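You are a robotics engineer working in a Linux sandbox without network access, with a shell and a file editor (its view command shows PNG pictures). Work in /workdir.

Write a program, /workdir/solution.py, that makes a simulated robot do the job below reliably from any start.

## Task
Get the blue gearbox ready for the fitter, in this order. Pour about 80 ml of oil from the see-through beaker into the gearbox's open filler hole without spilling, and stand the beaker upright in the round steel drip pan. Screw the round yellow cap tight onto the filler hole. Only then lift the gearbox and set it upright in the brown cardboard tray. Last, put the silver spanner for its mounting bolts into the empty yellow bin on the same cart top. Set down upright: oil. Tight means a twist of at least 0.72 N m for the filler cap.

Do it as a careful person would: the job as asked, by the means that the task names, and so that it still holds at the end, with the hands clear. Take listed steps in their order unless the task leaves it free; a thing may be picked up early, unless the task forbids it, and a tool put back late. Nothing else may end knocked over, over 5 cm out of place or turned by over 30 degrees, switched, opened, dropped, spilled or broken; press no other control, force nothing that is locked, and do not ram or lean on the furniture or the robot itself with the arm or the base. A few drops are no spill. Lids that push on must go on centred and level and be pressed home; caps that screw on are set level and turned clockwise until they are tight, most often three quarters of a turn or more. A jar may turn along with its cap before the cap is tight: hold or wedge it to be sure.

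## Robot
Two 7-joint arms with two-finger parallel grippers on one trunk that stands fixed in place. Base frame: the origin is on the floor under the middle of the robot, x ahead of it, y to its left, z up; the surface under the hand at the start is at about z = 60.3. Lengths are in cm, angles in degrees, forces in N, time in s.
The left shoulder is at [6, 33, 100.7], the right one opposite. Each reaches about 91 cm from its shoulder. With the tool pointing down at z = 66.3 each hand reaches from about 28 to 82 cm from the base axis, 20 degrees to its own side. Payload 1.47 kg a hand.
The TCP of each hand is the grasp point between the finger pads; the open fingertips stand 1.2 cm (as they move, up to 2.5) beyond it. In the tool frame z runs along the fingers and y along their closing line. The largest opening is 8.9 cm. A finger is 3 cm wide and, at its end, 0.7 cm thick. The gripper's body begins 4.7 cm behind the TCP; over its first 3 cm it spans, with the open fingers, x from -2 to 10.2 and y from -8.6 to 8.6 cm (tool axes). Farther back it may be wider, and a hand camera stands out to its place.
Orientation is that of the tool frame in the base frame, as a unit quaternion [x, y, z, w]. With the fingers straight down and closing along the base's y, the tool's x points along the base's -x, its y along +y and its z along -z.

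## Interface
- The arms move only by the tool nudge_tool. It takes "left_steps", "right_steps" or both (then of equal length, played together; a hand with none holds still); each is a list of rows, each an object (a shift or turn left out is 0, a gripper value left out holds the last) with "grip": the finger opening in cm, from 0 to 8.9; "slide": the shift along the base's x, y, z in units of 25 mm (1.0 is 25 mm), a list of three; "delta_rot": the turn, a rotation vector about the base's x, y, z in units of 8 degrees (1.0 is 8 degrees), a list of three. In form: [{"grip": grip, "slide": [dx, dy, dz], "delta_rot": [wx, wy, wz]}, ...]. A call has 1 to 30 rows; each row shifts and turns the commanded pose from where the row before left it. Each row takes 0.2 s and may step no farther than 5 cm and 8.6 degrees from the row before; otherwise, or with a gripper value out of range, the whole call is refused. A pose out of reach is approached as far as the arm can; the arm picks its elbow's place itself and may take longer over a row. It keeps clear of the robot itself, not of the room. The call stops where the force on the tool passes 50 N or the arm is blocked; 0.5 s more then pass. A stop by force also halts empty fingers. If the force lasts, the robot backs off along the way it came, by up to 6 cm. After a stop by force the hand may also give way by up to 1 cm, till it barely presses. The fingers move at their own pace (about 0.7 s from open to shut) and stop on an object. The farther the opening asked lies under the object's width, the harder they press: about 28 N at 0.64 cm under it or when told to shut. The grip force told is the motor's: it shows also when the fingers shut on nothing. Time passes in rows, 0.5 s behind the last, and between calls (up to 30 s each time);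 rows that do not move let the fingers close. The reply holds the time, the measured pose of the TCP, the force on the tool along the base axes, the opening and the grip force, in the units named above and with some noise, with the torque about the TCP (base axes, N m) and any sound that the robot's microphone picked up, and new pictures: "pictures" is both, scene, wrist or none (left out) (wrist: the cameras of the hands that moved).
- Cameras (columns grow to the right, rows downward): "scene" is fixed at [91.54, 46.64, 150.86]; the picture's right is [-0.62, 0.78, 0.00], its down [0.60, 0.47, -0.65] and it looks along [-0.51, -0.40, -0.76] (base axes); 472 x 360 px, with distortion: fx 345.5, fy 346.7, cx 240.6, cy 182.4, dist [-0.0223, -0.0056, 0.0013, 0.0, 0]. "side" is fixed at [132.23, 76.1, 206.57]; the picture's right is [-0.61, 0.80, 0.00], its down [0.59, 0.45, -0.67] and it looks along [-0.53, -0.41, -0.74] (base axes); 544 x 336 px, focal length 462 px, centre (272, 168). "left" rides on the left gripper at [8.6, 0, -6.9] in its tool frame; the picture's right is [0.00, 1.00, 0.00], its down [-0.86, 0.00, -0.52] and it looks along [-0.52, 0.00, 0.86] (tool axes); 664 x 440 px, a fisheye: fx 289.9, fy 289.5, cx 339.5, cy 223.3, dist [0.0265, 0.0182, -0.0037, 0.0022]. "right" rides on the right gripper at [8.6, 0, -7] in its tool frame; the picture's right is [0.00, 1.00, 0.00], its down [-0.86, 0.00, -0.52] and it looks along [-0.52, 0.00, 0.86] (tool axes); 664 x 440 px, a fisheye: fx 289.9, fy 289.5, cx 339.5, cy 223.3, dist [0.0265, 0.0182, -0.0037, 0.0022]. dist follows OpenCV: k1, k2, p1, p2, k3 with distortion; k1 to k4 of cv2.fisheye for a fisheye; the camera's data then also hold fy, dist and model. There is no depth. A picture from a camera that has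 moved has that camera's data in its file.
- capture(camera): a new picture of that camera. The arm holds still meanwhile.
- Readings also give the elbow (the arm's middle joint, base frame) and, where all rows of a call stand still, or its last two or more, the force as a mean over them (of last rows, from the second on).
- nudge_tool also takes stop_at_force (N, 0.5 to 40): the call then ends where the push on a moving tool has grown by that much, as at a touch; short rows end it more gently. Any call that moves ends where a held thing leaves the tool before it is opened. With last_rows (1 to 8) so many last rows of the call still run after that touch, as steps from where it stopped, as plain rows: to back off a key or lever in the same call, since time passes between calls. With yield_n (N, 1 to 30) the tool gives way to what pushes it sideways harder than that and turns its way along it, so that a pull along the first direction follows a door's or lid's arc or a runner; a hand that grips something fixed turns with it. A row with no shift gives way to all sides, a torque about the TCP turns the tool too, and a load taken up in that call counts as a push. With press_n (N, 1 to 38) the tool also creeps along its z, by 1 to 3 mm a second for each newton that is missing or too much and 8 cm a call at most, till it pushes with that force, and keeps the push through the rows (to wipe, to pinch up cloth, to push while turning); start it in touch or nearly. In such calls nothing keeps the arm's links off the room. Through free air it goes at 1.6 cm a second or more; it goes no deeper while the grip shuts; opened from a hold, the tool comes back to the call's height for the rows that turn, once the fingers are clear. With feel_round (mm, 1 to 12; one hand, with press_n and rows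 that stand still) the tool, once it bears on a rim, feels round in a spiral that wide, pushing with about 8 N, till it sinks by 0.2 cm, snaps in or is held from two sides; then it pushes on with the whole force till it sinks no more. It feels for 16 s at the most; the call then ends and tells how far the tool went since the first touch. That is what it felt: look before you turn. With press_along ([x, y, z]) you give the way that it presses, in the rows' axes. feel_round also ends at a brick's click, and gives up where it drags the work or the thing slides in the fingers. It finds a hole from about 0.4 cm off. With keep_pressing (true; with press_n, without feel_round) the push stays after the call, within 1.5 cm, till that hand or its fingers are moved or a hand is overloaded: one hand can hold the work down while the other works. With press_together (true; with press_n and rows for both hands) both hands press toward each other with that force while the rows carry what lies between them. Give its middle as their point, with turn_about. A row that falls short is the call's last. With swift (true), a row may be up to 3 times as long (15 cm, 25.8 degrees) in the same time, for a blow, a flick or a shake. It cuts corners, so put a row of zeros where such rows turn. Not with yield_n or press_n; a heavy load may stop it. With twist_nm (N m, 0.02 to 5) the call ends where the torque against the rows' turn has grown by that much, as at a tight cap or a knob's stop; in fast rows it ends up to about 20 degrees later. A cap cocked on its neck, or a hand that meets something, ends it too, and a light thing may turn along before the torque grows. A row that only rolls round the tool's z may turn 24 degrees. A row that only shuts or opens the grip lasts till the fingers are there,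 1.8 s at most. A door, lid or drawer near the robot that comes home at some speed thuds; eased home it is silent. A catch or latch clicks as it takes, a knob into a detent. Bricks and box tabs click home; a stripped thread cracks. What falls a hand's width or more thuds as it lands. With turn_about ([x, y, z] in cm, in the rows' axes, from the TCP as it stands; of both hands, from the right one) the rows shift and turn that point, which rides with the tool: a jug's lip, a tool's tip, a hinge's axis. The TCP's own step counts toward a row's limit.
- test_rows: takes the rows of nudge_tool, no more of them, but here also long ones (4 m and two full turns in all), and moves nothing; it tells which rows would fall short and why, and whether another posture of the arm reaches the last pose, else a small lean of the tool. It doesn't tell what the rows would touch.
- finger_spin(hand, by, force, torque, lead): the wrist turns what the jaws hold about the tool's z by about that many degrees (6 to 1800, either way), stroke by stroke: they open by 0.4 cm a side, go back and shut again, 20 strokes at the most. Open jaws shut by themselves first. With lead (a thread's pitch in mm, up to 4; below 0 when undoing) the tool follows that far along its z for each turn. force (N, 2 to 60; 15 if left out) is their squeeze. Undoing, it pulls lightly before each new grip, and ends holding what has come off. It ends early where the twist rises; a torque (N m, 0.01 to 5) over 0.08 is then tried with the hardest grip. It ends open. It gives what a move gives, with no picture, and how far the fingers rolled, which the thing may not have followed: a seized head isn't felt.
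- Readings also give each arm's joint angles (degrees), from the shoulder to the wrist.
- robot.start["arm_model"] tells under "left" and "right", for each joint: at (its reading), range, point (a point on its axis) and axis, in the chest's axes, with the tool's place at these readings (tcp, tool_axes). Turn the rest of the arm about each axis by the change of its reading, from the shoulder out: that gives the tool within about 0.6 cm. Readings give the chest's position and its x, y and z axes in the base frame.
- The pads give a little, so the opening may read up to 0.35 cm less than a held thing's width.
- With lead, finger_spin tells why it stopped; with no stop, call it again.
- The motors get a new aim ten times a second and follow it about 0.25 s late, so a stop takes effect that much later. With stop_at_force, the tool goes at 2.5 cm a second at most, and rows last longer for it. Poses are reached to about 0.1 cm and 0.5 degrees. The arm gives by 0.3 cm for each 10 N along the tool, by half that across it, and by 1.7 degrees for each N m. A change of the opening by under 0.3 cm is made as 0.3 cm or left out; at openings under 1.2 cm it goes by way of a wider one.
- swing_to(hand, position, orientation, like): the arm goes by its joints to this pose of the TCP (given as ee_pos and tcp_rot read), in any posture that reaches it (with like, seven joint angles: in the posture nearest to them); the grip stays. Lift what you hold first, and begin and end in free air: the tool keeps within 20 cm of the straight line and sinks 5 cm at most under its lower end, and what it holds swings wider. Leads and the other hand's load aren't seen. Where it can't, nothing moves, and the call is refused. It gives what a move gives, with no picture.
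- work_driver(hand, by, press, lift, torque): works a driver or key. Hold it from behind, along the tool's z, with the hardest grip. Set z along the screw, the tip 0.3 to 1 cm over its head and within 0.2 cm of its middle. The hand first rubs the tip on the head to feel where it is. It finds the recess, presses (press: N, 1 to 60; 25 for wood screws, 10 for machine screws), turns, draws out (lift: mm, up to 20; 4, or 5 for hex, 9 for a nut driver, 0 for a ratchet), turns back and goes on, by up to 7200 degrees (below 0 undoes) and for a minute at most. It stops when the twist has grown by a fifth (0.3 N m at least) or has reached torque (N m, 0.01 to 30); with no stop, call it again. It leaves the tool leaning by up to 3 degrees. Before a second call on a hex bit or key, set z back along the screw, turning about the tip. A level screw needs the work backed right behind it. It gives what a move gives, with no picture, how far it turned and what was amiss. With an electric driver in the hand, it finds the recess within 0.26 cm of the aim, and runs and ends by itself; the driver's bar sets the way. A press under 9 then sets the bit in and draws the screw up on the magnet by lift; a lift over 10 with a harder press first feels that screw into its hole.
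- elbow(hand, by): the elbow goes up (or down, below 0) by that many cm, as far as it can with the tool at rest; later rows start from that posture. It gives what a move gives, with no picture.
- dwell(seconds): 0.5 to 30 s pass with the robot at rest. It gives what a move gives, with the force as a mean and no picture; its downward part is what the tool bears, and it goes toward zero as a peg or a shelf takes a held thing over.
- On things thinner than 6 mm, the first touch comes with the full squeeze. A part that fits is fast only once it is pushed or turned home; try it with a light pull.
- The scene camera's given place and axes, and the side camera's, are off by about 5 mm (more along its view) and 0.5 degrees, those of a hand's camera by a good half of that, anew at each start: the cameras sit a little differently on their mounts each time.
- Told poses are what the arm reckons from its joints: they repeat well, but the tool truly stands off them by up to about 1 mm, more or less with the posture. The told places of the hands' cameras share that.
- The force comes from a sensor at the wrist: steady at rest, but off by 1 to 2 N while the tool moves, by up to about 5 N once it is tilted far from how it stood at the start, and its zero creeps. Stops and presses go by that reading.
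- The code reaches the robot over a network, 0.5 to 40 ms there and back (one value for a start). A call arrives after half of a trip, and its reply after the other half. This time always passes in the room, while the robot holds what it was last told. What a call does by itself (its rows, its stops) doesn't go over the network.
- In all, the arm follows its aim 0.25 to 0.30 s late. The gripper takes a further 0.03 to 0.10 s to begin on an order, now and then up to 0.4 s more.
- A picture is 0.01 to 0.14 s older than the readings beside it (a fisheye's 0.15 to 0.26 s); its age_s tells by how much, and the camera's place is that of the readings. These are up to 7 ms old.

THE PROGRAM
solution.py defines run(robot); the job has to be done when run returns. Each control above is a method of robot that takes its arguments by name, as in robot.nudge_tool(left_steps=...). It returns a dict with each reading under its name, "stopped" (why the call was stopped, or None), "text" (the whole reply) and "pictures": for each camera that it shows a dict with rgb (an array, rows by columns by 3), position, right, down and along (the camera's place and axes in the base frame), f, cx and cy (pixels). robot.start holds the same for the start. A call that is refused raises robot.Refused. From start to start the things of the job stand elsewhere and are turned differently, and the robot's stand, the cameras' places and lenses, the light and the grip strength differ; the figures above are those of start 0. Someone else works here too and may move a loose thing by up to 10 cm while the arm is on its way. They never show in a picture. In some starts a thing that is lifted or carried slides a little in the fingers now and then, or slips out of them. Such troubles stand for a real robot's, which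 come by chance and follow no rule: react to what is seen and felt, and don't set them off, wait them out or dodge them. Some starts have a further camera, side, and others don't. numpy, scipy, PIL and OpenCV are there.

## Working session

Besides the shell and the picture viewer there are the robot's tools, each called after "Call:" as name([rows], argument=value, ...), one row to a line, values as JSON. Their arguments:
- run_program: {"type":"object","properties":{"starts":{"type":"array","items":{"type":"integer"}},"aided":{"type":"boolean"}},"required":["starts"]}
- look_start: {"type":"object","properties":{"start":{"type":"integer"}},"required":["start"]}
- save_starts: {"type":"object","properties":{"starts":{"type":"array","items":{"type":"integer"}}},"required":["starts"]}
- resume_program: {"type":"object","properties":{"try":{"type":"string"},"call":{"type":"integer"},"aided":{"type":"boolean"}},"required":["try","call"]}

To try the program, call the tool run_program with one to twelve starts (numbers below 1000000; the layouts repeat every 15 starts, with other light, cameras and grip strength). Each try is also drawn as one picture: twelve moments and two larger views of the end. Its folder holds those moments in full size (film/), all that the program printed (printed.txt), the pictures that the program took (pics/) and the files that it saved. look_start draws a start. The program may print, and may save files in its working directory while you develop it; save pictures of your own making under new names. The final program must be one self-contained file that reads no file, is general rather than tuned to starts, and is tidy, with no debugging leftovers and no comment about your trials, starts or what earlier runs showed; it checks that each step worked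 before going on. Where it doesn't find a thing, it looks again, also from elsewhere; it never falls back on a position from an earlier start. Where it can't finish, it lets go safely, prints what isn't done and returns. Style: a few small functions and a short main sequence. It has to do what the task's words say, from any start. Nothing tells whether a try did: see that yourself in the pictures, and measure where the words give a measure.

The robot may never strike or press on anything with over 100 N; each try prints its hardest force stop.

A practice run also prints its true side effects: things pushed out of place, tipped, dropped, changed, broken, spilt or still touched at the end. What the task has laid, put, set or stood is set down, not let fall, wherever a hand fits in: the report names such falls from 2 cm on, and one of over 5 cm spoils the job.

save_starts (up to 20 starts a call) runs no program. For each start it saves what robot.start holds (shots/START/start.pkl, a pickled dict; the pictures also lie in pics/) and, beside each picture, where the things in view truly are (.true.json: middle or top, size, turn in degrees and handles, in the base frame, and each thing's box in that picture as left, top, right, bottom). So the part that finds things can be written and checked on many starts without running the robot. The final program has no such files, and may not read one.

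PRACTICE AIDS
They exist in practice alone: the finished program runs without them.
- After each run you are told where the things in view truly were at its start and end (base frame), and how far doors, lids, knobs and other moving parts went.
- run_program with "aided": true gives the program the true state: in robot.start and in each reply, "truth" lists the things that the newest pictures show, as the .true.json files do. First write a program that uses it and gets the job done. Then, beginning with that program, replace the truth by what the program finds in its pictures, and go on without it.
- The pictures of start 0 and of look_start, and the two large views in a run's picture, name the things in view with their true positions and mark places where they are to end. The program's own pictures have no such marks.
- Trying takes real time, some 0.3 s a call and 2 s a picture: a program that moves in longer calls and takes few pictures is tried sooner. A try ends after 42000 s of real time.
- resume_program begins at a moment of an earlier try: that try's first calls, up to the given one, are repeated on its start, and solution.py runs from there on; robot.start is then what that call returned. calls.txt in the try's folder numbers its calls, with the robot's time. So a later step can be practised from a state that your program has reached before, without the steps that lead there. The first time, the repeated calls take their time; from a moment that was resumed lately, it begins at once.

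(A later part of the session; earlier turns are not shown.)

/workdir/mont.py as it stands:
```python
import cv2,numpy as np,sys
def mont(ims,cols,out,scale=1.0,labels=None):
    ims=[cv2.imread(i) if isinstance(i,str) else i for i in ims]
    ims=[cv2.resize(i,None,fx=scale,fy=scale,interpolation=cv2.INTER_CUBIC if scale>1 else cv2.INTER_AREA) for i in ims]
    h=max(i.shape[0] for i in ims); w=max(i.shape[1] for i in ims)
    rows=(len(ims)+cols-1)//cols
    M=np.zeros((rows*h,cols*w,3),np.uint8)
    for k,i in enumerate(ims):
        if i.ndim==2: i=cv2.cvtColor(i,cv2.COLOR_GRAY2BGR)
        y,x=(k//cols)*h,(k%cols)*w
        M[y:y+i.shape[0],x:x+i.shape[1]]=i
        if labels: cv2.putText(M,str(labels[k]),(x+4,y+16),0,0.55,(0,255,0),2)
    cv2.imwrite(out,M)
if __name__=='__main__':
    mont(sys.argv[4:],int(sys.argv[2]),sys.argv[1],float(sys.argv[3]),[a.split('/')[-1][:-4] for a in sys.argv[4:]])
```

View /workdir/v/scenes.png

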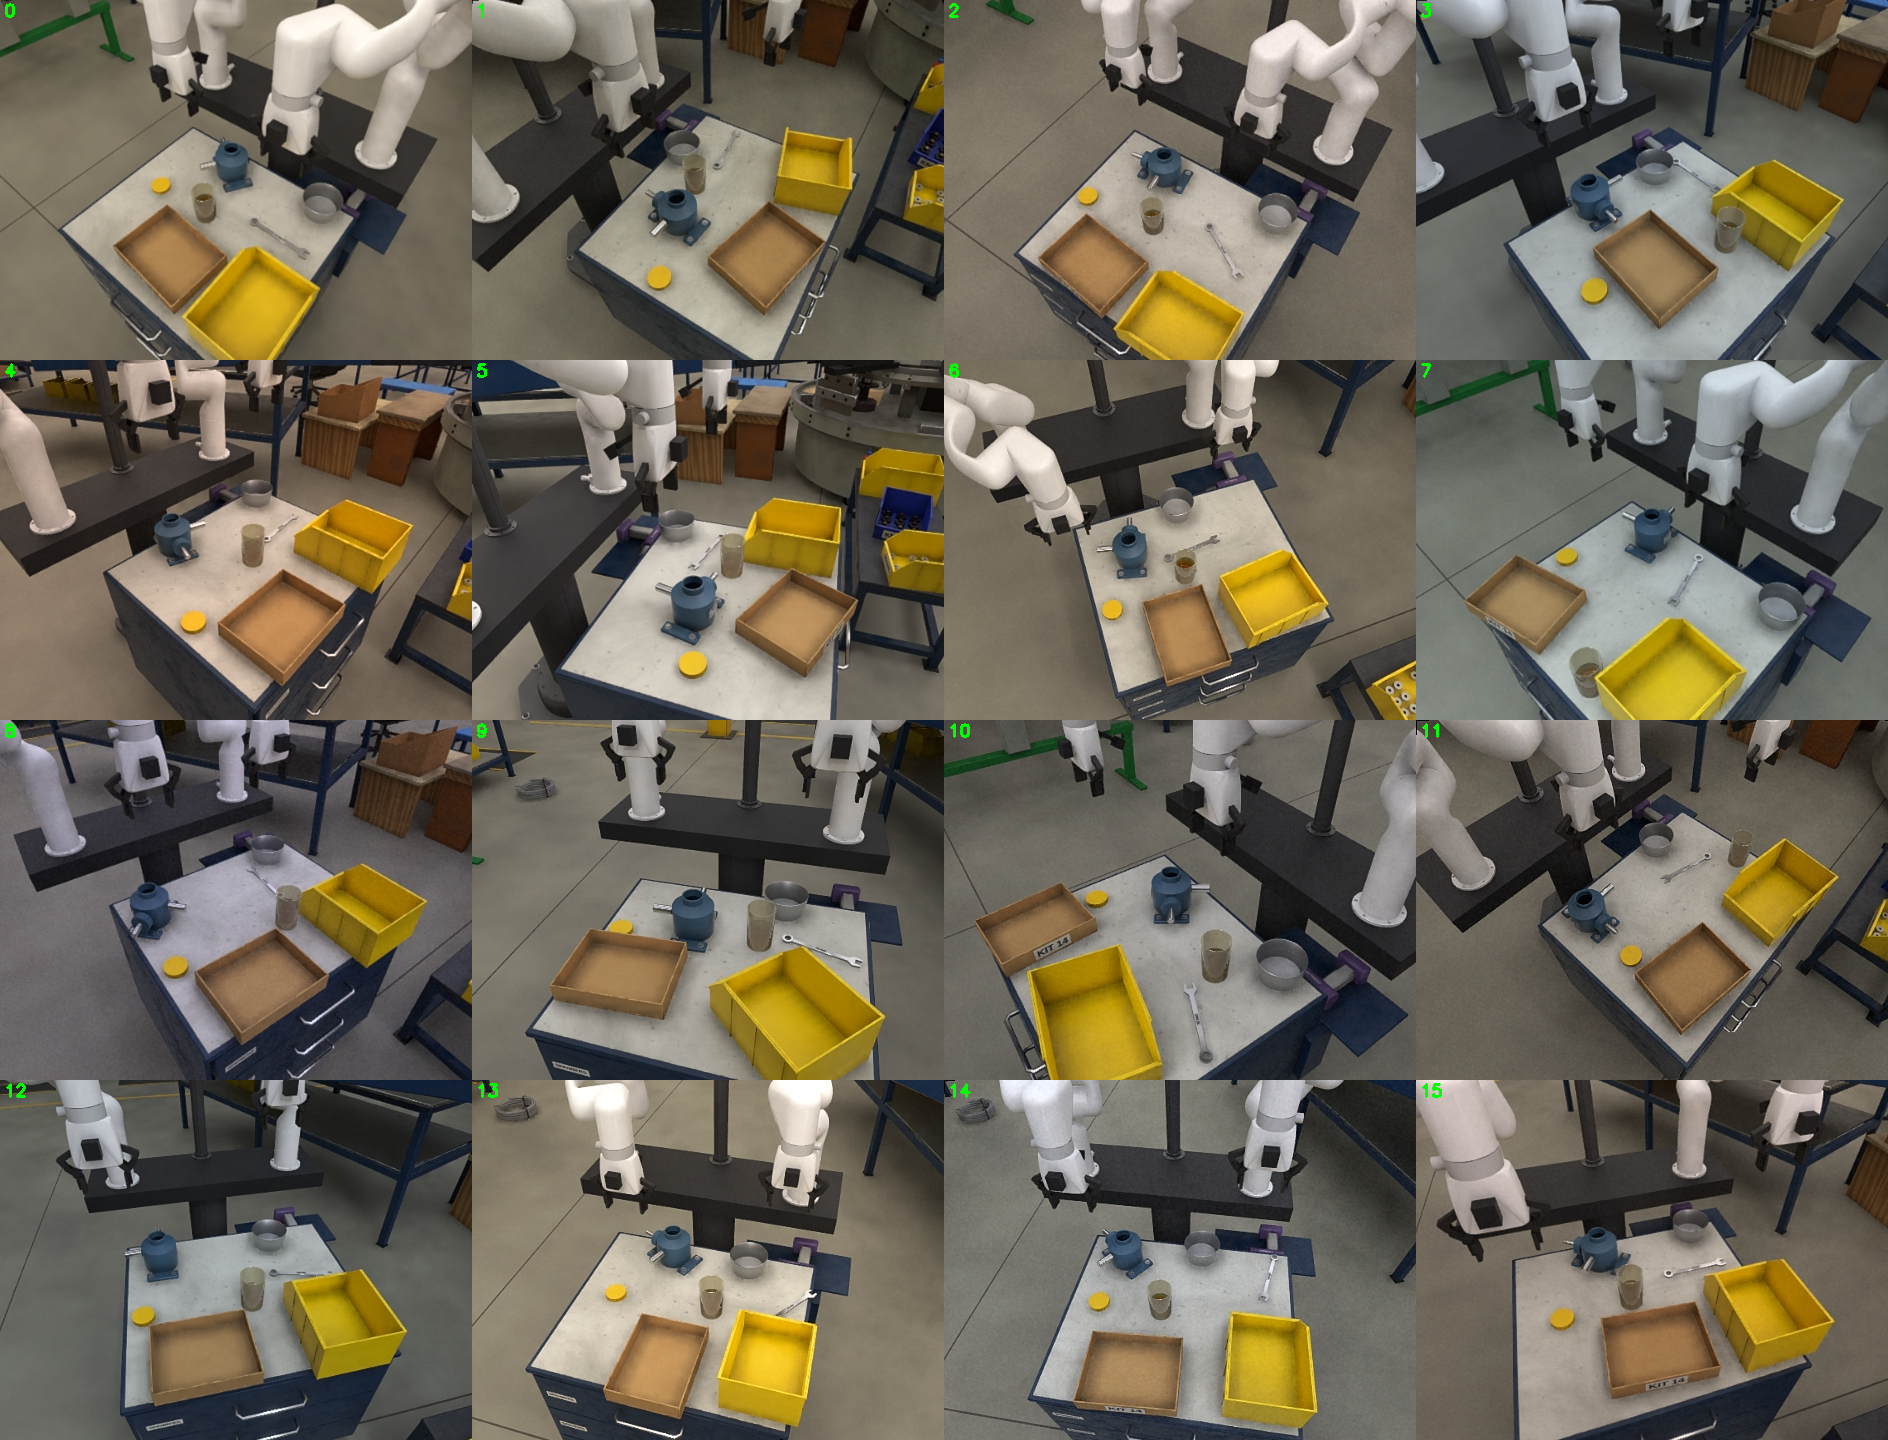

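View /workdir/v/rights.png

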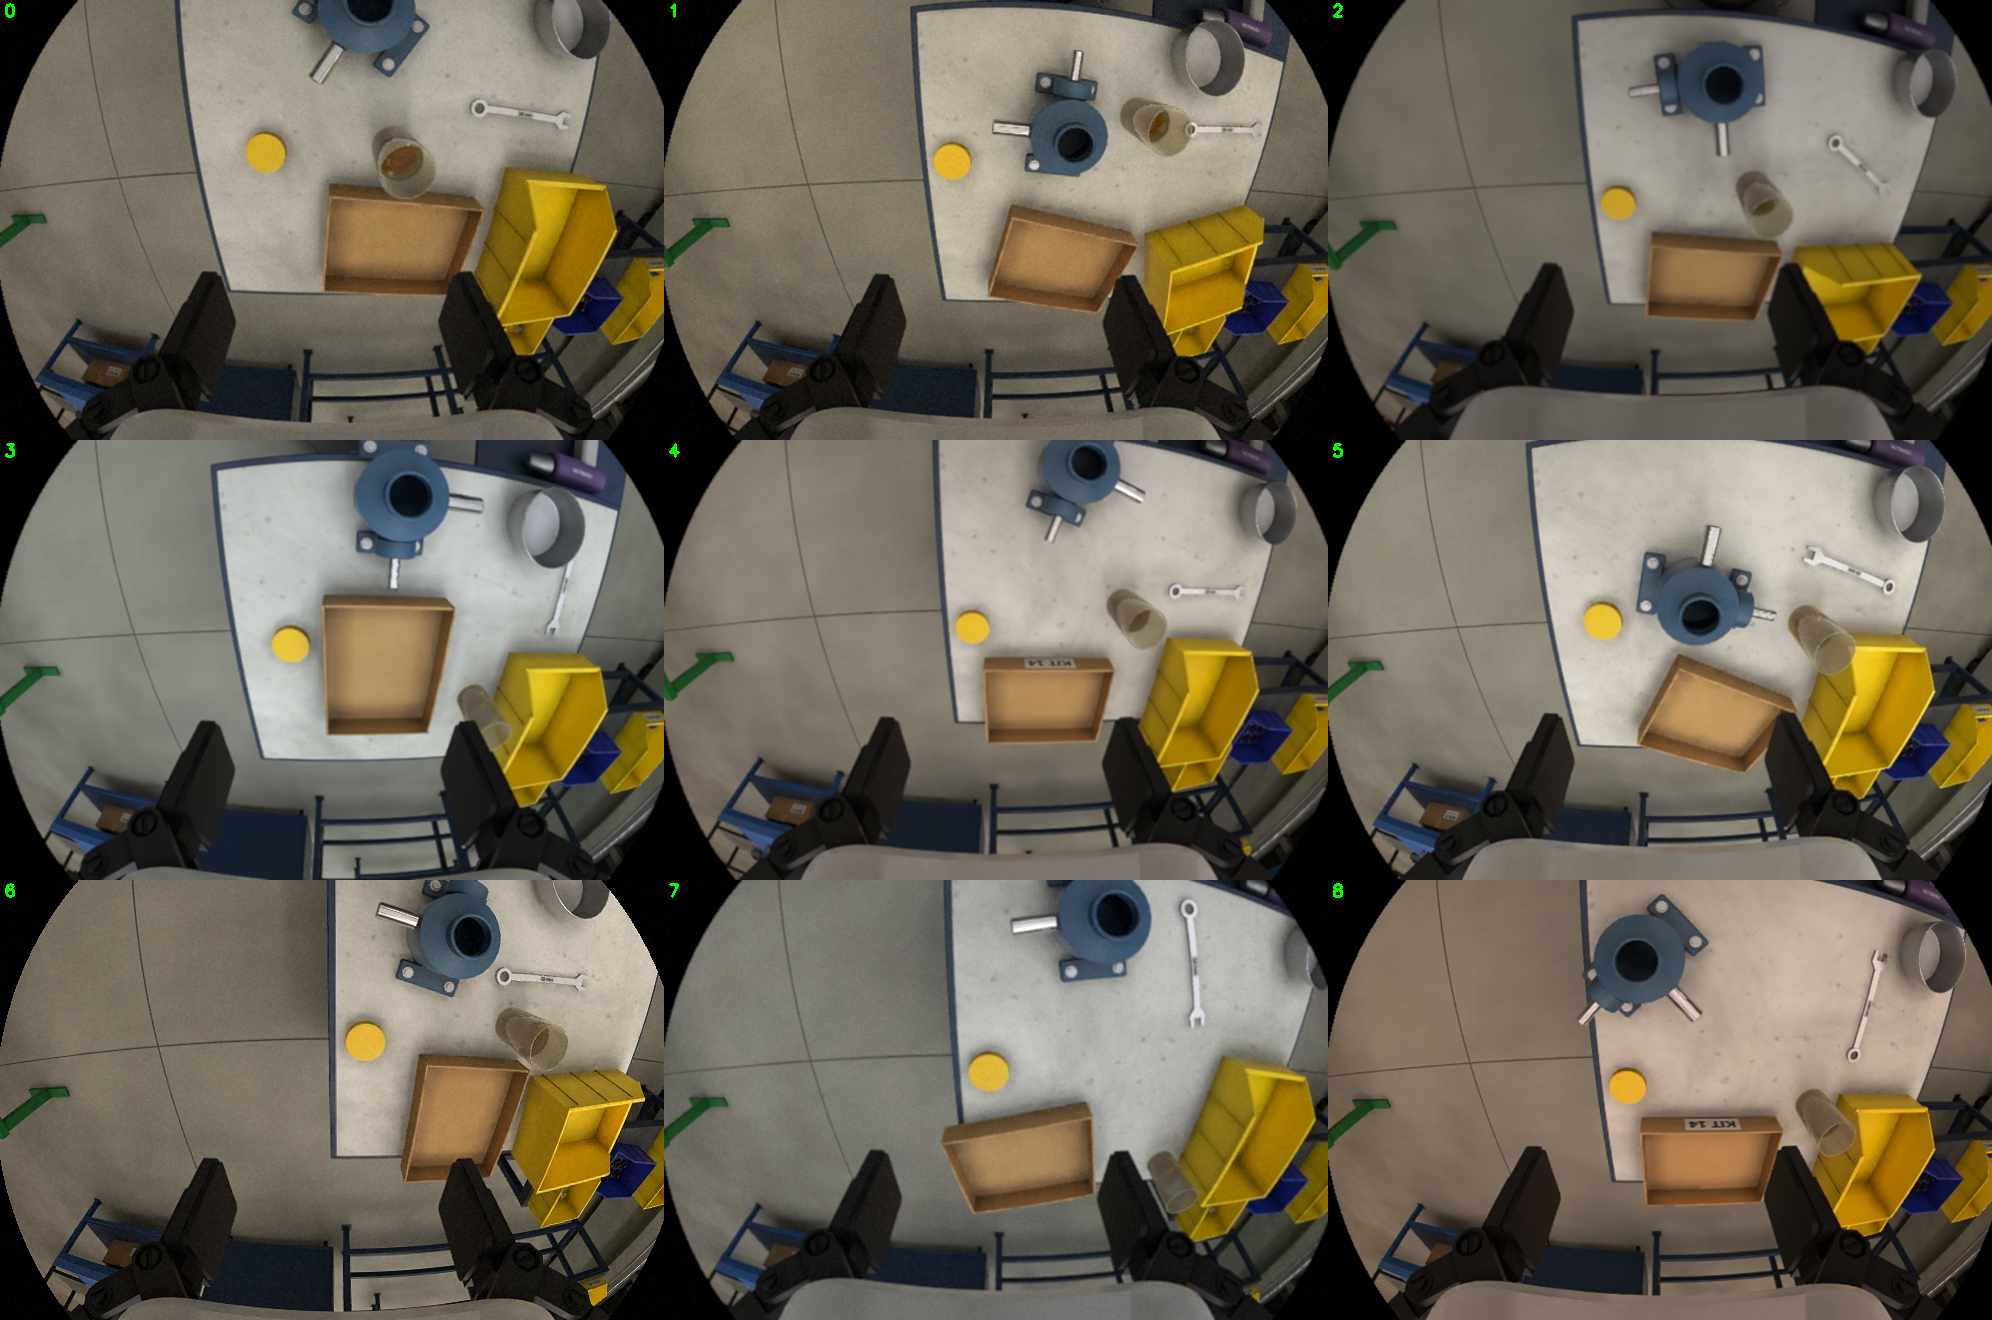

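```bash
cd /workdir; mkdir -p dev; cat > dev/base.py <<'E'
import numpy as np, cv2, pickle
from scipy.spatial.transform import Rotation as Rot
np.set_printoptions(precision=2,suppress=True,linewidth=160)
def Rz(a): return Rot.from_euler('z',a,degrees=True).as_matrix()
def Ry(a): return Rot.from_euler('y',a,degrees=True).as_matrix()
def Rx(a): return Rot.from_euler('x',a,degrees=True).as_matrix()
DOWN=np.diag([-1.,1,-1])
class Arm:
    def __init__(s,robot,name):
        s.robot,s.name=robot,name; s.r=robot.start
    @property
    def p(s): return np.array(s.r[s.name+'_ee_pos'],float)
    @property
    def R(s): return Rot.from_quat(s.r[s.name+'_tcp_rot']).as_matrix()
    def get(s,k): return s.r[s.name+'_'+k]
    def rows(s,rows,**k):
        for i in range(0,len(rows),30):
            kk=dict(k)
            if i+30<len(rows): kk.pop('pictures',None)
            s.r=s.robot.nudge_tool(**{s.name+'_steps':rows[i:i+30]},**kk)
            if s.r['stopped']: print('STOP',s.r['stopped']); break
        return s.r
    def go(s,p=None,R=None,grip=None,step=3.5,turn=7,hold=0,**k):
        d=np.zeros(3) if p is None else np.array(p,float)-s.p
        w=np.zeros(3) if R is None else Rot.from_matrix(R@s.R.T).as_rotvec(degrees=True)
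        n=max(1,int(np.ceil(max(np.linalg.norm(d)/step,np.linalg.norm(w)/turn))))
        row={'slide':(d/n/2.5).tolist(),'delta_rot':(w/n/8).tolist()}
        if grip is not None: row['grip']=grip
        return s.rows([row]*n+[{'slide':[0,0,0]}]*hold,**k)
    def grip(s,g): return s.rows([{'grip':g}])
    def pic(s):
        r=s.robot.capture(camera=s.name); return r['pictures'][s.name]
    def say(s,t=''):
        print(t,s.name,'t',s.r['clock'],s.p,Rot.from_matrix(s.R@DOWN).as_euler('xyz',degrees=True),'F',s.get('force'),'T',s.get('torque'),'w',s.get('gripper_width'),s.get('grasp_force'),'q',s.get('joint angles'))
def truth(r,name):
    T=r['truth']
    if isinstance(T,dict): T=[t for v in T.values() for t in (v['things'] if isinstance(v,dict) else v)]
    return [t for t in T if t['name']==name and 'centre' in t][0]
E
cat > dev/e1.py <<'E'
def run(robot):
    print(type(robot.start['truth']), str(robot.start['truth'])[:600])
    print([a for a in dir(robot) if not a.startswith('_')])
    R=Arm(robot,'right'); L=Arm(robot,'left')
    b=np.array([49.2,-0.6,72.3]); g=np.array([30.9,-9,72.1])
    L.go([45,40,100]); 
    R.go(b+[0,0,14],DOWN); R.say(); print(R.r['text']); R.pic()
    R.go(b+[8.6,0,6],DOWN); R.say(); R.pic()
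    R.go(b+[0,0,4],DOWN); R.say(); R.pic()
    R.go(g+[8.6,0,10],DOWN); R.say(); R.pic()
    R.go(g+[3,0,5],DOWN); R.say(); R.pic()
    R.go(g+[-3,0,5],DOWN); R.say(); R.pic()
    R.go([46,-20.4,78],DOWN); 
    R.go([48,-20.4,68],DOWN); R.say(); R.pic()
    R.go([46,-20.4,80],DOWN); 
    R.go([46,-20.4,80],Rz(-145)@DOWN@Ry(-20)); R.say(); R.pic()
    R.go([46,-20.4,72]); R.say(); R.pic()
    R.go([46,-20.4,80],DOWN)
    R.go(b+[0,0,6],DOWN)
    for i in range(3):
        R.r=robot.dwell(seconds=2); R.say('empty')
    print(R.r['text'])
    R.go(b+[0,0,-2.5],DOWN,step=1.5); R.say(); R.pic()
    R.grip(6.2); R.say(); R.pic()
    R.go(b+[0,0,6],DOWN,step=1.5); R.say(); R.pic()
    for i in range(10):
        R.r=robot.dwell(seconds=2); R.say('full')
    for i in range(4):
        R.r=robot.dwell(seconds=20); R.say('full')
    for a in (15,30,45):
        R.go(None,DOWN@Ry(a),turn=3,hold=3); R.say(a); R.pic()
    R.go(None,DOWN,turn=3,hold=3); R.say(); 
    for i in range(3):
        R.r=robot.dwell(seconds=2); R.say('full')
    R.go(b+[0,0,-2.0],DOWN,step=1.5)
    R.go(b+[0,0,-3.0],DOWN,step=.3,stop_at_force=4); R.say(); print(R.r['text'])
    R.grip(8.9)
    R.go(b+[0,0,6],DOWN)
    for i in range(3):
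        R.r=robot.dwell(seconds=2); R.say('empty')
    R.go([45,-25,95])
    L.go([42,22,72],DOWN); L.say(); L.pic()
    L.go([30,26.7,78],DOWN); L.say(); L.pic()
    L.go([45,30,95])
E
cat dev/base.py dev/e1.py > solution.py
```

```text
(no output)
```

Call:
run_program(starts=[0], aided=true)

```text
start 0: the program ran to its end; ended at 187 s after 69 calls; force stops 0; side effects: none; picture: runs/002_start0/film.png
truly, at the start (base frame, cm): oil beaker middle [49.2, -0.6, 66.3], turned 167.0 degrees; worm gearbox middle [30.9, -9.0, 66.2], turned -124.0 degrees; wash beaker top [25.1, 26.7, 60.7], turned 8.0 degrees; kit tray top [66.8, 1.7, 60.7], turned 85.0 degrees; spanner middle [42.0, 22.0, 60.7], turned 90.0 degrees; parts bin middle [65.4, 30.6, 66.8], turned -90.0 degrees; filler cap middle [50.0, -20.4, 61.1], turned -90.0 degrees; cleaning pan middle [25.1, 26.7, 63.3], turned 8.0 degrees; kit tray middle [66.8, 1.7, 62.8], turned 85.0 degrees
truly, at the end (base frame, cm): oil beaker middle [49.2, -0.6, 66.3], turned 167.0 degrees; worm gearbox middle [30.9, -9.0, 66.2], turned -124.0 degrees; wash beaker top [25.1, 26.7, 60.7], turned 8.0 degrees; kit tray top [66.8, 1.7, 60.7], turned 85.0 degrees; spanner middle [42.0, 22.0, 60.7], turned 90.0 degrees; parts bin middle [65.4, 30.6, 66.8], turned -90.0 degrees; filler cap middle [50.0, -20.4, 61.1], turned -90.0 degrees; cleaning pan middle [25.1, 26.7, 63.3], turned 8.0 degrees
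truly, parts that move: tool cart first drawer slides from 0 (shut) to 460 (open) mm: 0 at the start, 0 to 0 on the way, 0 at the end; tool cart second drawer slides from 0 (shut) to 460 (open) mm: 0 at the start, 0 to 0 on the way, 0 at the end

full right t 160.3 [49.16 -0.54 78.36] [-0.11  0.34 -0.  ] F [0.1, -0.2, -1.8] T [0.04, 0.02, 0.0] w 7.05 23.1 q [23.3, 28.8, 14.5, 111.4, -10.5, 41.3, -135.9]
full right t 162.8 [49.16 -0.54 78.36] [-0.11  0.34 -0.  ] F [0.2, -0.3, -1.9] T [0.05, 0.03, 0.0] w 7.05 22.4 q [23.3, 28.8, 14.5, 111.4, -10.5, 41.3, -135.9]
full right t 165.3 [49.16 -0.54 78.36] [-0.11  0.34 -0.  ] F [0.0, -0.3, -2.1] T [0.05, 0.0, 0.0] w 7.05 23.0 q [23.3, 28.8, 14.5, 111.4, -10.5, 41.3, -135.9]
STOP stopped in row 4 (right hand): the force on the tool changed by as much as was asked; the commanded pose now lies on the row's line, as far along as the tool got
 right t 168.5 [49.23 -0.59 69.78] [0.11 0.   0.  ] F [0.1, -0.4, -1.8] T [0.01, -0.01, -0.01] w 7.05 22.9 q [24.9, 39.8, 12.0, 110.6, -14.9, 31.1, -133.0]
clock: 168.5
left_ee_pos: [45.0, 40.01, 99.99]
left_tcp_rot: [-0.001, 1.0, 0.0, 0.0]
left_force: [0.1, 0.3, 0.2]
left_torque: [-0.05, 0.02, 0.0]
left_gripper_width: 8.88
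left_grasp_force: 0.0
left_joint angles: [64.2, -37.2, -60.1, 125.4, -32.5, 77.5, -162.1]
left_elbow: [3.3, 49.0, 125.59]
right_ee_pos: [49.23, -0.59, 69.78]
right_tcp_rot: [0.0, 1.0, 0.001, 0.0]
right_force: [0.1, -0.4, -1.8]
right_torque: [0.01, -0.01, -0.01]
right_gripper_width: 7.05
right_grasp_force: 22.9
right_joint angles: [24.9, 39.8, 12.0, 110.6, -14.9, 31.1, -133.0]
right_elbow: [26.1, -22.5, 119.91]
right joints allow a turn about the tool's z of: [360.0, -70.0]
chest position: [0.01, 0.01, 100.7]
chest axes: [[1.0, 0.0, 0.0], [0.0, 1.0, 0.0], [0.0, 0.0, 1.0]]
stopped in row 4 (right hand): the force on the tool changed by as much as was asked; the commanded pose now lies on the row's line, as far along as the tool got
empty right t 173.2 [49.17 -0.59 78.36] [-0.34 -0.34 -0.11] F [-0.1, 0.0, -0.1] T [-0.01, -0.02, 0.01] w 8.88 0.1 q [22.1, 28.8, 15.9, 111.8, -12.3, 40.8, -134.5]
empty right t 175.7 [49.18 -0.59 78.36] [-0.34 -0.34 -0.11] F [0.3, 0.0, 0.1] T [-0.02, 0.03, 0.0] w 8.88 0.1 q [22.1, 28.8, 15.9, 111.8, -12.3, 40.8, -134.5]
empty right t 178.2 [49.17 -0.59 78.36] [-0.34 -0.34 -0.11] F [0.0, 0.0, 0.0] T [-0.01, 0.0, 0.0] w 8.88 0.2 q [22.1, 28.8, 15.9, 111.8, -12.3, 40.8, -134.5]
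 left t 183.1 [42.12 21.99 72.12] [0.   0.   0.11] F [0.2, 0.0, 0.1] T [-0.01, 0.03, 0.01] w 8.88 0.1 q [139.9, -27.2, -130.4, 144.0, -50.9, 26.7, -126.1]
 left t 184.9 [30.01 26.75 77.97] [0.11 0.11 0.  ] F [0.3, 0.1, 0.3] T [-0.01, 0.04, 0.0] w 8.88 0.0 q [63.1, -31.3, -62.1, 170.0, -49.8, 37.0, -131.8]
```

```bash
cd /workdir; R=runs/002_start0; ls $R $R/pics | head -80; cut -c1-230 $R/printed.txt | grep -v '^left_\|^right_\|^chest' | head -60; python3 mont.py v/a.png 3 1 $(ls $R/pics/*right.png | sed -n 2,10p); python3 mont.py v/b.png 3 1 $(ls $R/pics/*right.png | sed -n 11,30p) $(ls $R/pics/*left.png | tail -2)
```

```text
runs/002_start0:
calls.txt
film
film.png
pics
printed.txt
solution.py

runs/002_start0/pics:
000_left.json
000_left.png
000_right.json
000_right.png
000_scene.json
000_scene.png
000_side.json
000_side.png
003_right.json
003_right.png
005_right.json
005_right.png
008_right.json
008_right.png
010_right.json
010_right.png
012_right.json
012_right.png
014_right.json
014_right.png
018_right.json
018_right.png
022_right.json
022_right.png
024_right.json
024_right.png
033_right.json
033_right.png
036_right.json
036_right.png
038_right.json
038_right.png
063_right.json
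063_right.png
065_right.json
065_right.png
067_right.json
067_right.png
084_left.json
084_left.png
086_left.json
086_left.png
<class 'list'> [{'name': 'oil beaker', 'centre': [49.2, -0.6, 66.3], 'size': [7.2, 6.8, 12.0], 'yaw': 167.0, 'tilt': 0, 'foot_top_z': [60.3, 72.3]}, {'name': 'worm gearbox', 'centre': [30.9, -9.0, 66.2], 'size': [21.0, 16.6, 11.8]
['Refused', 'start']
 right t 3.2 [49.27 -0.58 86.27] [-0.23  0.12  0.23] F [0.0, -0.1, -0.1] T [0.01, -0.01, 0.0] w 8.88 0.1 q [30.3, 20.2, 7.2, 108.7, -3.3, 51.4, -141.1]
clock: 3.2
right joints allow a turn about the tool's z of: [350.0, -40.0]
 right t 4.5 [57.82 -0.61 78.33] [ 0.    0.   -0.23] F [0.5, 0.1, 0.5] T [-0.01, 0.06, 0.0] w 8.88 0.0 q [27.2, 39.7, 5.9, 91.9, -5.0, 48.5, -144.8]
 right t 5.9 [49.14 -0.61 76.34] [ 0.23 -0.23 -0.12] F [-0.1, 0.1, 0.5] T [0.0, -0.02, -0.01] w 8.88 0.1 q [31.7, 30.2, 5.4, 112.4, -4.5, 37.3, -139.9]
 right t 7.6 [39.41 -9.06 82.05] [ 0.    0.   -0.11] F [0.6, -0.2, 0.1] T [0.03, 0.08, -0.01] w 8.88 0.1 q [27.8, 3.3, 7.7, 140.3, -0.8, 36.5, -143.7]
 right t 9.0 [33.94 -9.   77.09] [-0.11  0.    0.  ] F [0.0, 0.3, -0.1] T [-0.04, 0.0, -0.01] w 8.88 0.1 q [30.3, 4.8, 10.1, 150.1, -2.0, 25.3, -137.8]
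 right t 9.9 [27.95 -9.03 77.12] [ 0.   -0.11 -0.11] F [0.1, 0.0, 0.4] T [0.0, 0.03, -0.01] w 8.88 0.0 q [33.7, -2.2, 14.1, 158.7, 1.1, 23.3, -133.2]
 right t 13.3 [ 47.96 -20.45  67.95] [ 0.23 -0.    0.11] F [0.1, -0.4, 0.3] T [0.05, 0.01, -0.01] w 8.88 0.1 q [13.7, 30.2, 2.4, 133.8, -3.8, 15.9, -160.8]
 right t 19.4 [ 45.92 -20.32  79.99] [   0.22  -20.09 -145.19] F [0.2, -0.9, -0.3] T [0.1, 0.05, -0.06] w 8.88 0.0 q [29.8, 19.6, -10.2, 119.9, -2.3, 60.2, -13.7]
 right t 20.6 [ 46.03 -20.47  71.99] [   0.16  -20.22 -145.04] F [0.2, -0.3, 0.0] T [0.03, 0.04, -0.01] w 8.88 0.1 q [28.4, 30.2, -8.9, 120.2, -1.1, 49.5, -14.1]
empty right t 29.7 [49.18 -0.59 78.27] [ 0.11  0.23 -0.11] F [-0.1, -0.1, 0.5] T [0.0, -0.02, -0.01] w 8.88 0.1 q [22.7, 28.9, 15.0, 111.6, -10.7, 40.9, -135.9]
empty right t 32.2 [49.18 -0.59 78.27] [ 0.11  0.23 -0.11] F [0.1, -0.1, 0.5] T [0.0, 0.02, -0.01] w 8.88 0.0 q [22.7, 28.9, 15.0, 111.6, -10.7, 40.9, -135.9]
empty right t 34.7 [49.18 -0.59 78.27] [ 0.11  0.23 -0.11] F [0.4, 0.0, 0.4] T [0.0, 0.05, -0.01] w 8.88 0.0 q [22.7, 28.9, 15.0, 111.6, -10.7, 40.9, -135.9]
clock: 34.7
 right t 36.5 [49.22 -0.6  69.84] [ 0.11  0.34 -0.11] F [0.0, -0.5, 0.3] T [0.07, 0.01, 0.0] w 8.88 0.1 q [24.4, 39.9, 12.5, 110.4, -14.9, 31.4, -133.1]
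 right t 37.7 [49.24 -0.64 69.8 ] [-0.11  0.11  0.11] F [0.1, -0.1, 0.1] T [-0.01, -0.01, -0.01] w 7.09 23.2 q [24.6, 39.9, 12.3, 110.4, -15.2, 31.4, -132.9]
 right t 39.5 [49.15 -0.59 78.32] [0.   0.   0.11] F [0.2, 0.2, -2.2] T [-0.03, 0.03, 0.0] w 7.05 22.9 q [23.0, 28.8, 14.8, 111.7, -10.8, 40.9, -135.8]
full right t 42.0 [49.14 -0.55 78.32] [0.   0.   0.11] F [0.3, -0.1, -2.1] T [0.01, 0.04, 0.0] w 7.05 22.9 q [23.0, 28.8, 14.8, 111.7, -10.8, 40.8, -135.8]
full right t 44.5 [49.14 -0.55 78.32] [0.   0.   0.11] F [0.2, 0.0, -2.0] T [0.01, 0.03, 0.0] w 7.05 22.4 q [23.0, 28.8, 14.8, 111.7, -10.8, 40.8, -135.8]
full right t 47.0 [49.14 -0.55 78.32] [0.   0.   0.11] F [0.2, -0.1, -1.9] T [0.01, 0.04, 0.0] w 7.05 22.7 q [23.0, 28.8, 14.8, 111.7, -10.8, 40.8, -135.8]
full right t 49.5 [49.14 -0.55 78.32] [ 0.11 -0.    0.11] F [0.2, 0.2, -1.9] T [-0.03, 0.03, 0.0] w 7.05 23.1 q [23.0, 28.8, 14.8, 111.7, -10.8, 40.8, -135.8]
full right t 52.0 [49.14 -0.55 78.32] [ 0.11 -0.    0.11] F [0.2, 0.0, -2.0] T [0.0, 0.02, 0.0] w 7.05 23.2 q [23.0, 28.8, 14.8, 111.7, -10.8, 40.8, -135.8]
full right t 54.5 [49.14 -0.55 78.32] [ 0.11 -0.    0.11] F [0.2, 0.2, -2.0] T [-0.02, 0.03, 0.0] w 7.05 22.9 q [23.0, 28.8, 14.8, 111.7, -10.8, 40.8, -135.8]
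full right t 57.1 [49.14 -0.55 78.32] [0.   0.   0.11] F [0.3, -0.1, -2.1] T [0.01, 0.05, 0.0] w 7.05 22.8 q [23.0, 28.8, 14.8, 111.7, -10.8, 40.8, -135.8]
full right t 59.6 [49.14 -0.55 78.32] [0.   0.   0.11] F [0.2, 0.0, -1.9] T [0.0, 0.03, 0.0] w 7.05 22.8 q [23.0, 28.8, 14.8, 111.7, -10.8, 40.8, -135.8]
full right t 62.1 [49.14 -0.55 78.32] [0.   0.   0.11] F [0.2, 0.0, -1.9] T [-0.01, 0.03, 0.0] w 7.05 22.6 q [23.0, 28.8, 14.8, 111.7, -10.8, 40.8, -135.8]
full right t 64.6 [49.14 -0.55 78.32] [0.   0.   0.11] F [0.3, 0.1, -2.0] T [-0.01, 0.05, 0.0] w 7.05 22.1 q [23.0, 28.8, 14.8, 111.7, -10.8, 40.8, -135.8]
full right t 85.1 [49.14 -0.55 78.32] [ 0.11 -0.    0.11] F [0.3, -0.1, -1.9] T [0.02, 0.05, -0.01] w 7.05 22.8 q [23.0, 28.8, 14.8, 111.7, -10.8, 40.8, -135.8]
full right t 105.6 [49.14 -0.55 78.32] [0.   0.   0.11] F [0.3, 0.0, -2.0] T [0.0, 0.05, 0.0] w 7.05 23.2 q [23.0, 28.8, 14.8, 111.7, -10.8, 40.8, -135.8]
full right t 126.1 [49.14 -0.55 78.32] [ 0.11 -0.    0.11] F [0.4, -0.1, -2.0] T [0.02, 0.06, 0.0] w 7.05 22.7 q [23.0, 28.8, 14.8, 111.7, -10.8, 40.8, -135.8]
full right t 146.7 [49.14 -0.55 78.32] [ 0.11 -0.    0.11] F [0.3, 0.2, -2.1] T [-0.04, 0.04, 0.0] w 7.05 22.3 q [23.0, 28.8, 14.8, 111.7, -10.8, 40.8, -135.8]
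15 right t 149.0 [49.15 -0.5  78.33] [ 0.12 14.48  0.01] F [0.5, -0.4, -2.7] T [0.04, 0.05, -0.02] w 7.05 23.2 q [18.5, 36.9, 18.4, 97.5, -3.1, 59.1, -143.6]
30 right t 151.4 [49.17 -0.5  78.34] [-0.26 30.49 -0.07] F [0.7, -0.9, -2.2] T [0.1, 0.03, -0.05] w 7.05 22.8 q [16.9, 49.7, 19.9, 77.4, 1.1, 80.8, -146.8]
45 right t 153.6 [49.2  -0.48 78.33] [ 0.15 44.92  0.06] F [0.9, -1.3, -2.8] T [0.12, 0.07, -0.11] w 7.05 22.9 q [17.8, 66.0, 21.0, 51.8, 4.1, 102.7, -146.9]
 right t 157.8 [49.16 -0.54 78.36] [-0.11  0.34 -0.11] F [0.3, -0.4, -2.1] T [0.06, 0.06, 0.0] w 7.05 23.1 q [23.3, 28.8, 14.5, 111.4, -10.5, 41.3, -135.9]
full right t 160.3 [49.16 -0.54 78.36] [-0.11  0.34 -0.  ] F [0.1, -0.2, -1.8] T [0.04, 0.02, 0.0] w 7.05 23.1 q [23.3, 28.8, 14.5, 111.4, -10.5, 41.3, -135.9]
full right t 162.8 [49.16 -0.54 78.36] [-0.11  0.34 -0.  ] F [0.2, -0.3, -1.9] T [0.05, 0.03, 0.0] w 7.05 22.4 q [23.3, 28.8, 14.5, 111.4, -10.5, 41.3, -135.9]
full right t 165.3 [49.16 -0.54 78.36] [-0.11  0.34 -0.  ] F [0.0, -0.3, -2.1] T [0.05, 0.0, 0.0] w 7.05 23.0 q [23.3, 28.8, 14.5, 111.4, -10.5, 41.3, -135.9]
STOP stopped in row 4 (right hand): the force on the tool changed by as much as was asked; the commanded pose now lies on the row's line, as far along as the tool got
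 right t 168.5 [49.23 -0.59 69.78] [0.11 0.   0.  ] F [0.1, -0.4, -1.8] T [0.01, -0.01, -0.01] w 7.05 22.9 q [24.9, 39.8, 12.0, 110.6, -14.9, 31.1, -133.0]
clock: 168.5
right joints allow a turn about the tool's z of: [360.0, -70.0]
stopped in row 4 (right hand): the force on the tool changed by as much as was asked; the commanded pose now lies on the row's line, as far along as the tool got
empty right t 173.2 [49.17 -0.59 78.36] [-0.34 -0.34 -0.11] F [-0.1, 0.0, -0.1] T [-0.01, -0.02, 0.01] w 8.88 0.1 q [22.1, 28.8, 15.9, 111.8, -12.3, 40.8, -134.5]
empty right t 175.7 [49.18 -0.59 78.36] [-0.34 -0.34 -0.11] F [0.3, 0.0, 0.1] T [-0.02, 0.03, 0.0] w 8.88 0.1 q [22.1, 28.8, 15.9, 111.8, -12.3, 40.8, -134.5]
empty right t 178.2 [49.17 -0.59 78.36] [-0.34 -0.34 -0.11] F [0.0, 0.0, 0.0] T [-0.01, 0.0, 0.0] w 8.88 0.2 q [22.1, 28.8, 15.9, 111.8, -12.3, 40.8, -134.5]
 left t 183.1 [42.12 21.99 72.12] [0.   0.   0.11] F [0.2, 0.0, 0.1] T [-0.01, 0.03, 0.01] w 8.88 0.1 q [139.9, -27.2, -130.4, 144.0, -50.9, 26.7, -126.1]
 left t 184.9 [30.01 26.75 77.97] [0.11 0.11 0.  ] F [0.3, 0.1, 0.3] T [-0.01, 0.04, 0.0] w 8.88 0.0 q [63.1, -31.3, -62.1, 170.0, -49.8, 37.0, -131.8]
```

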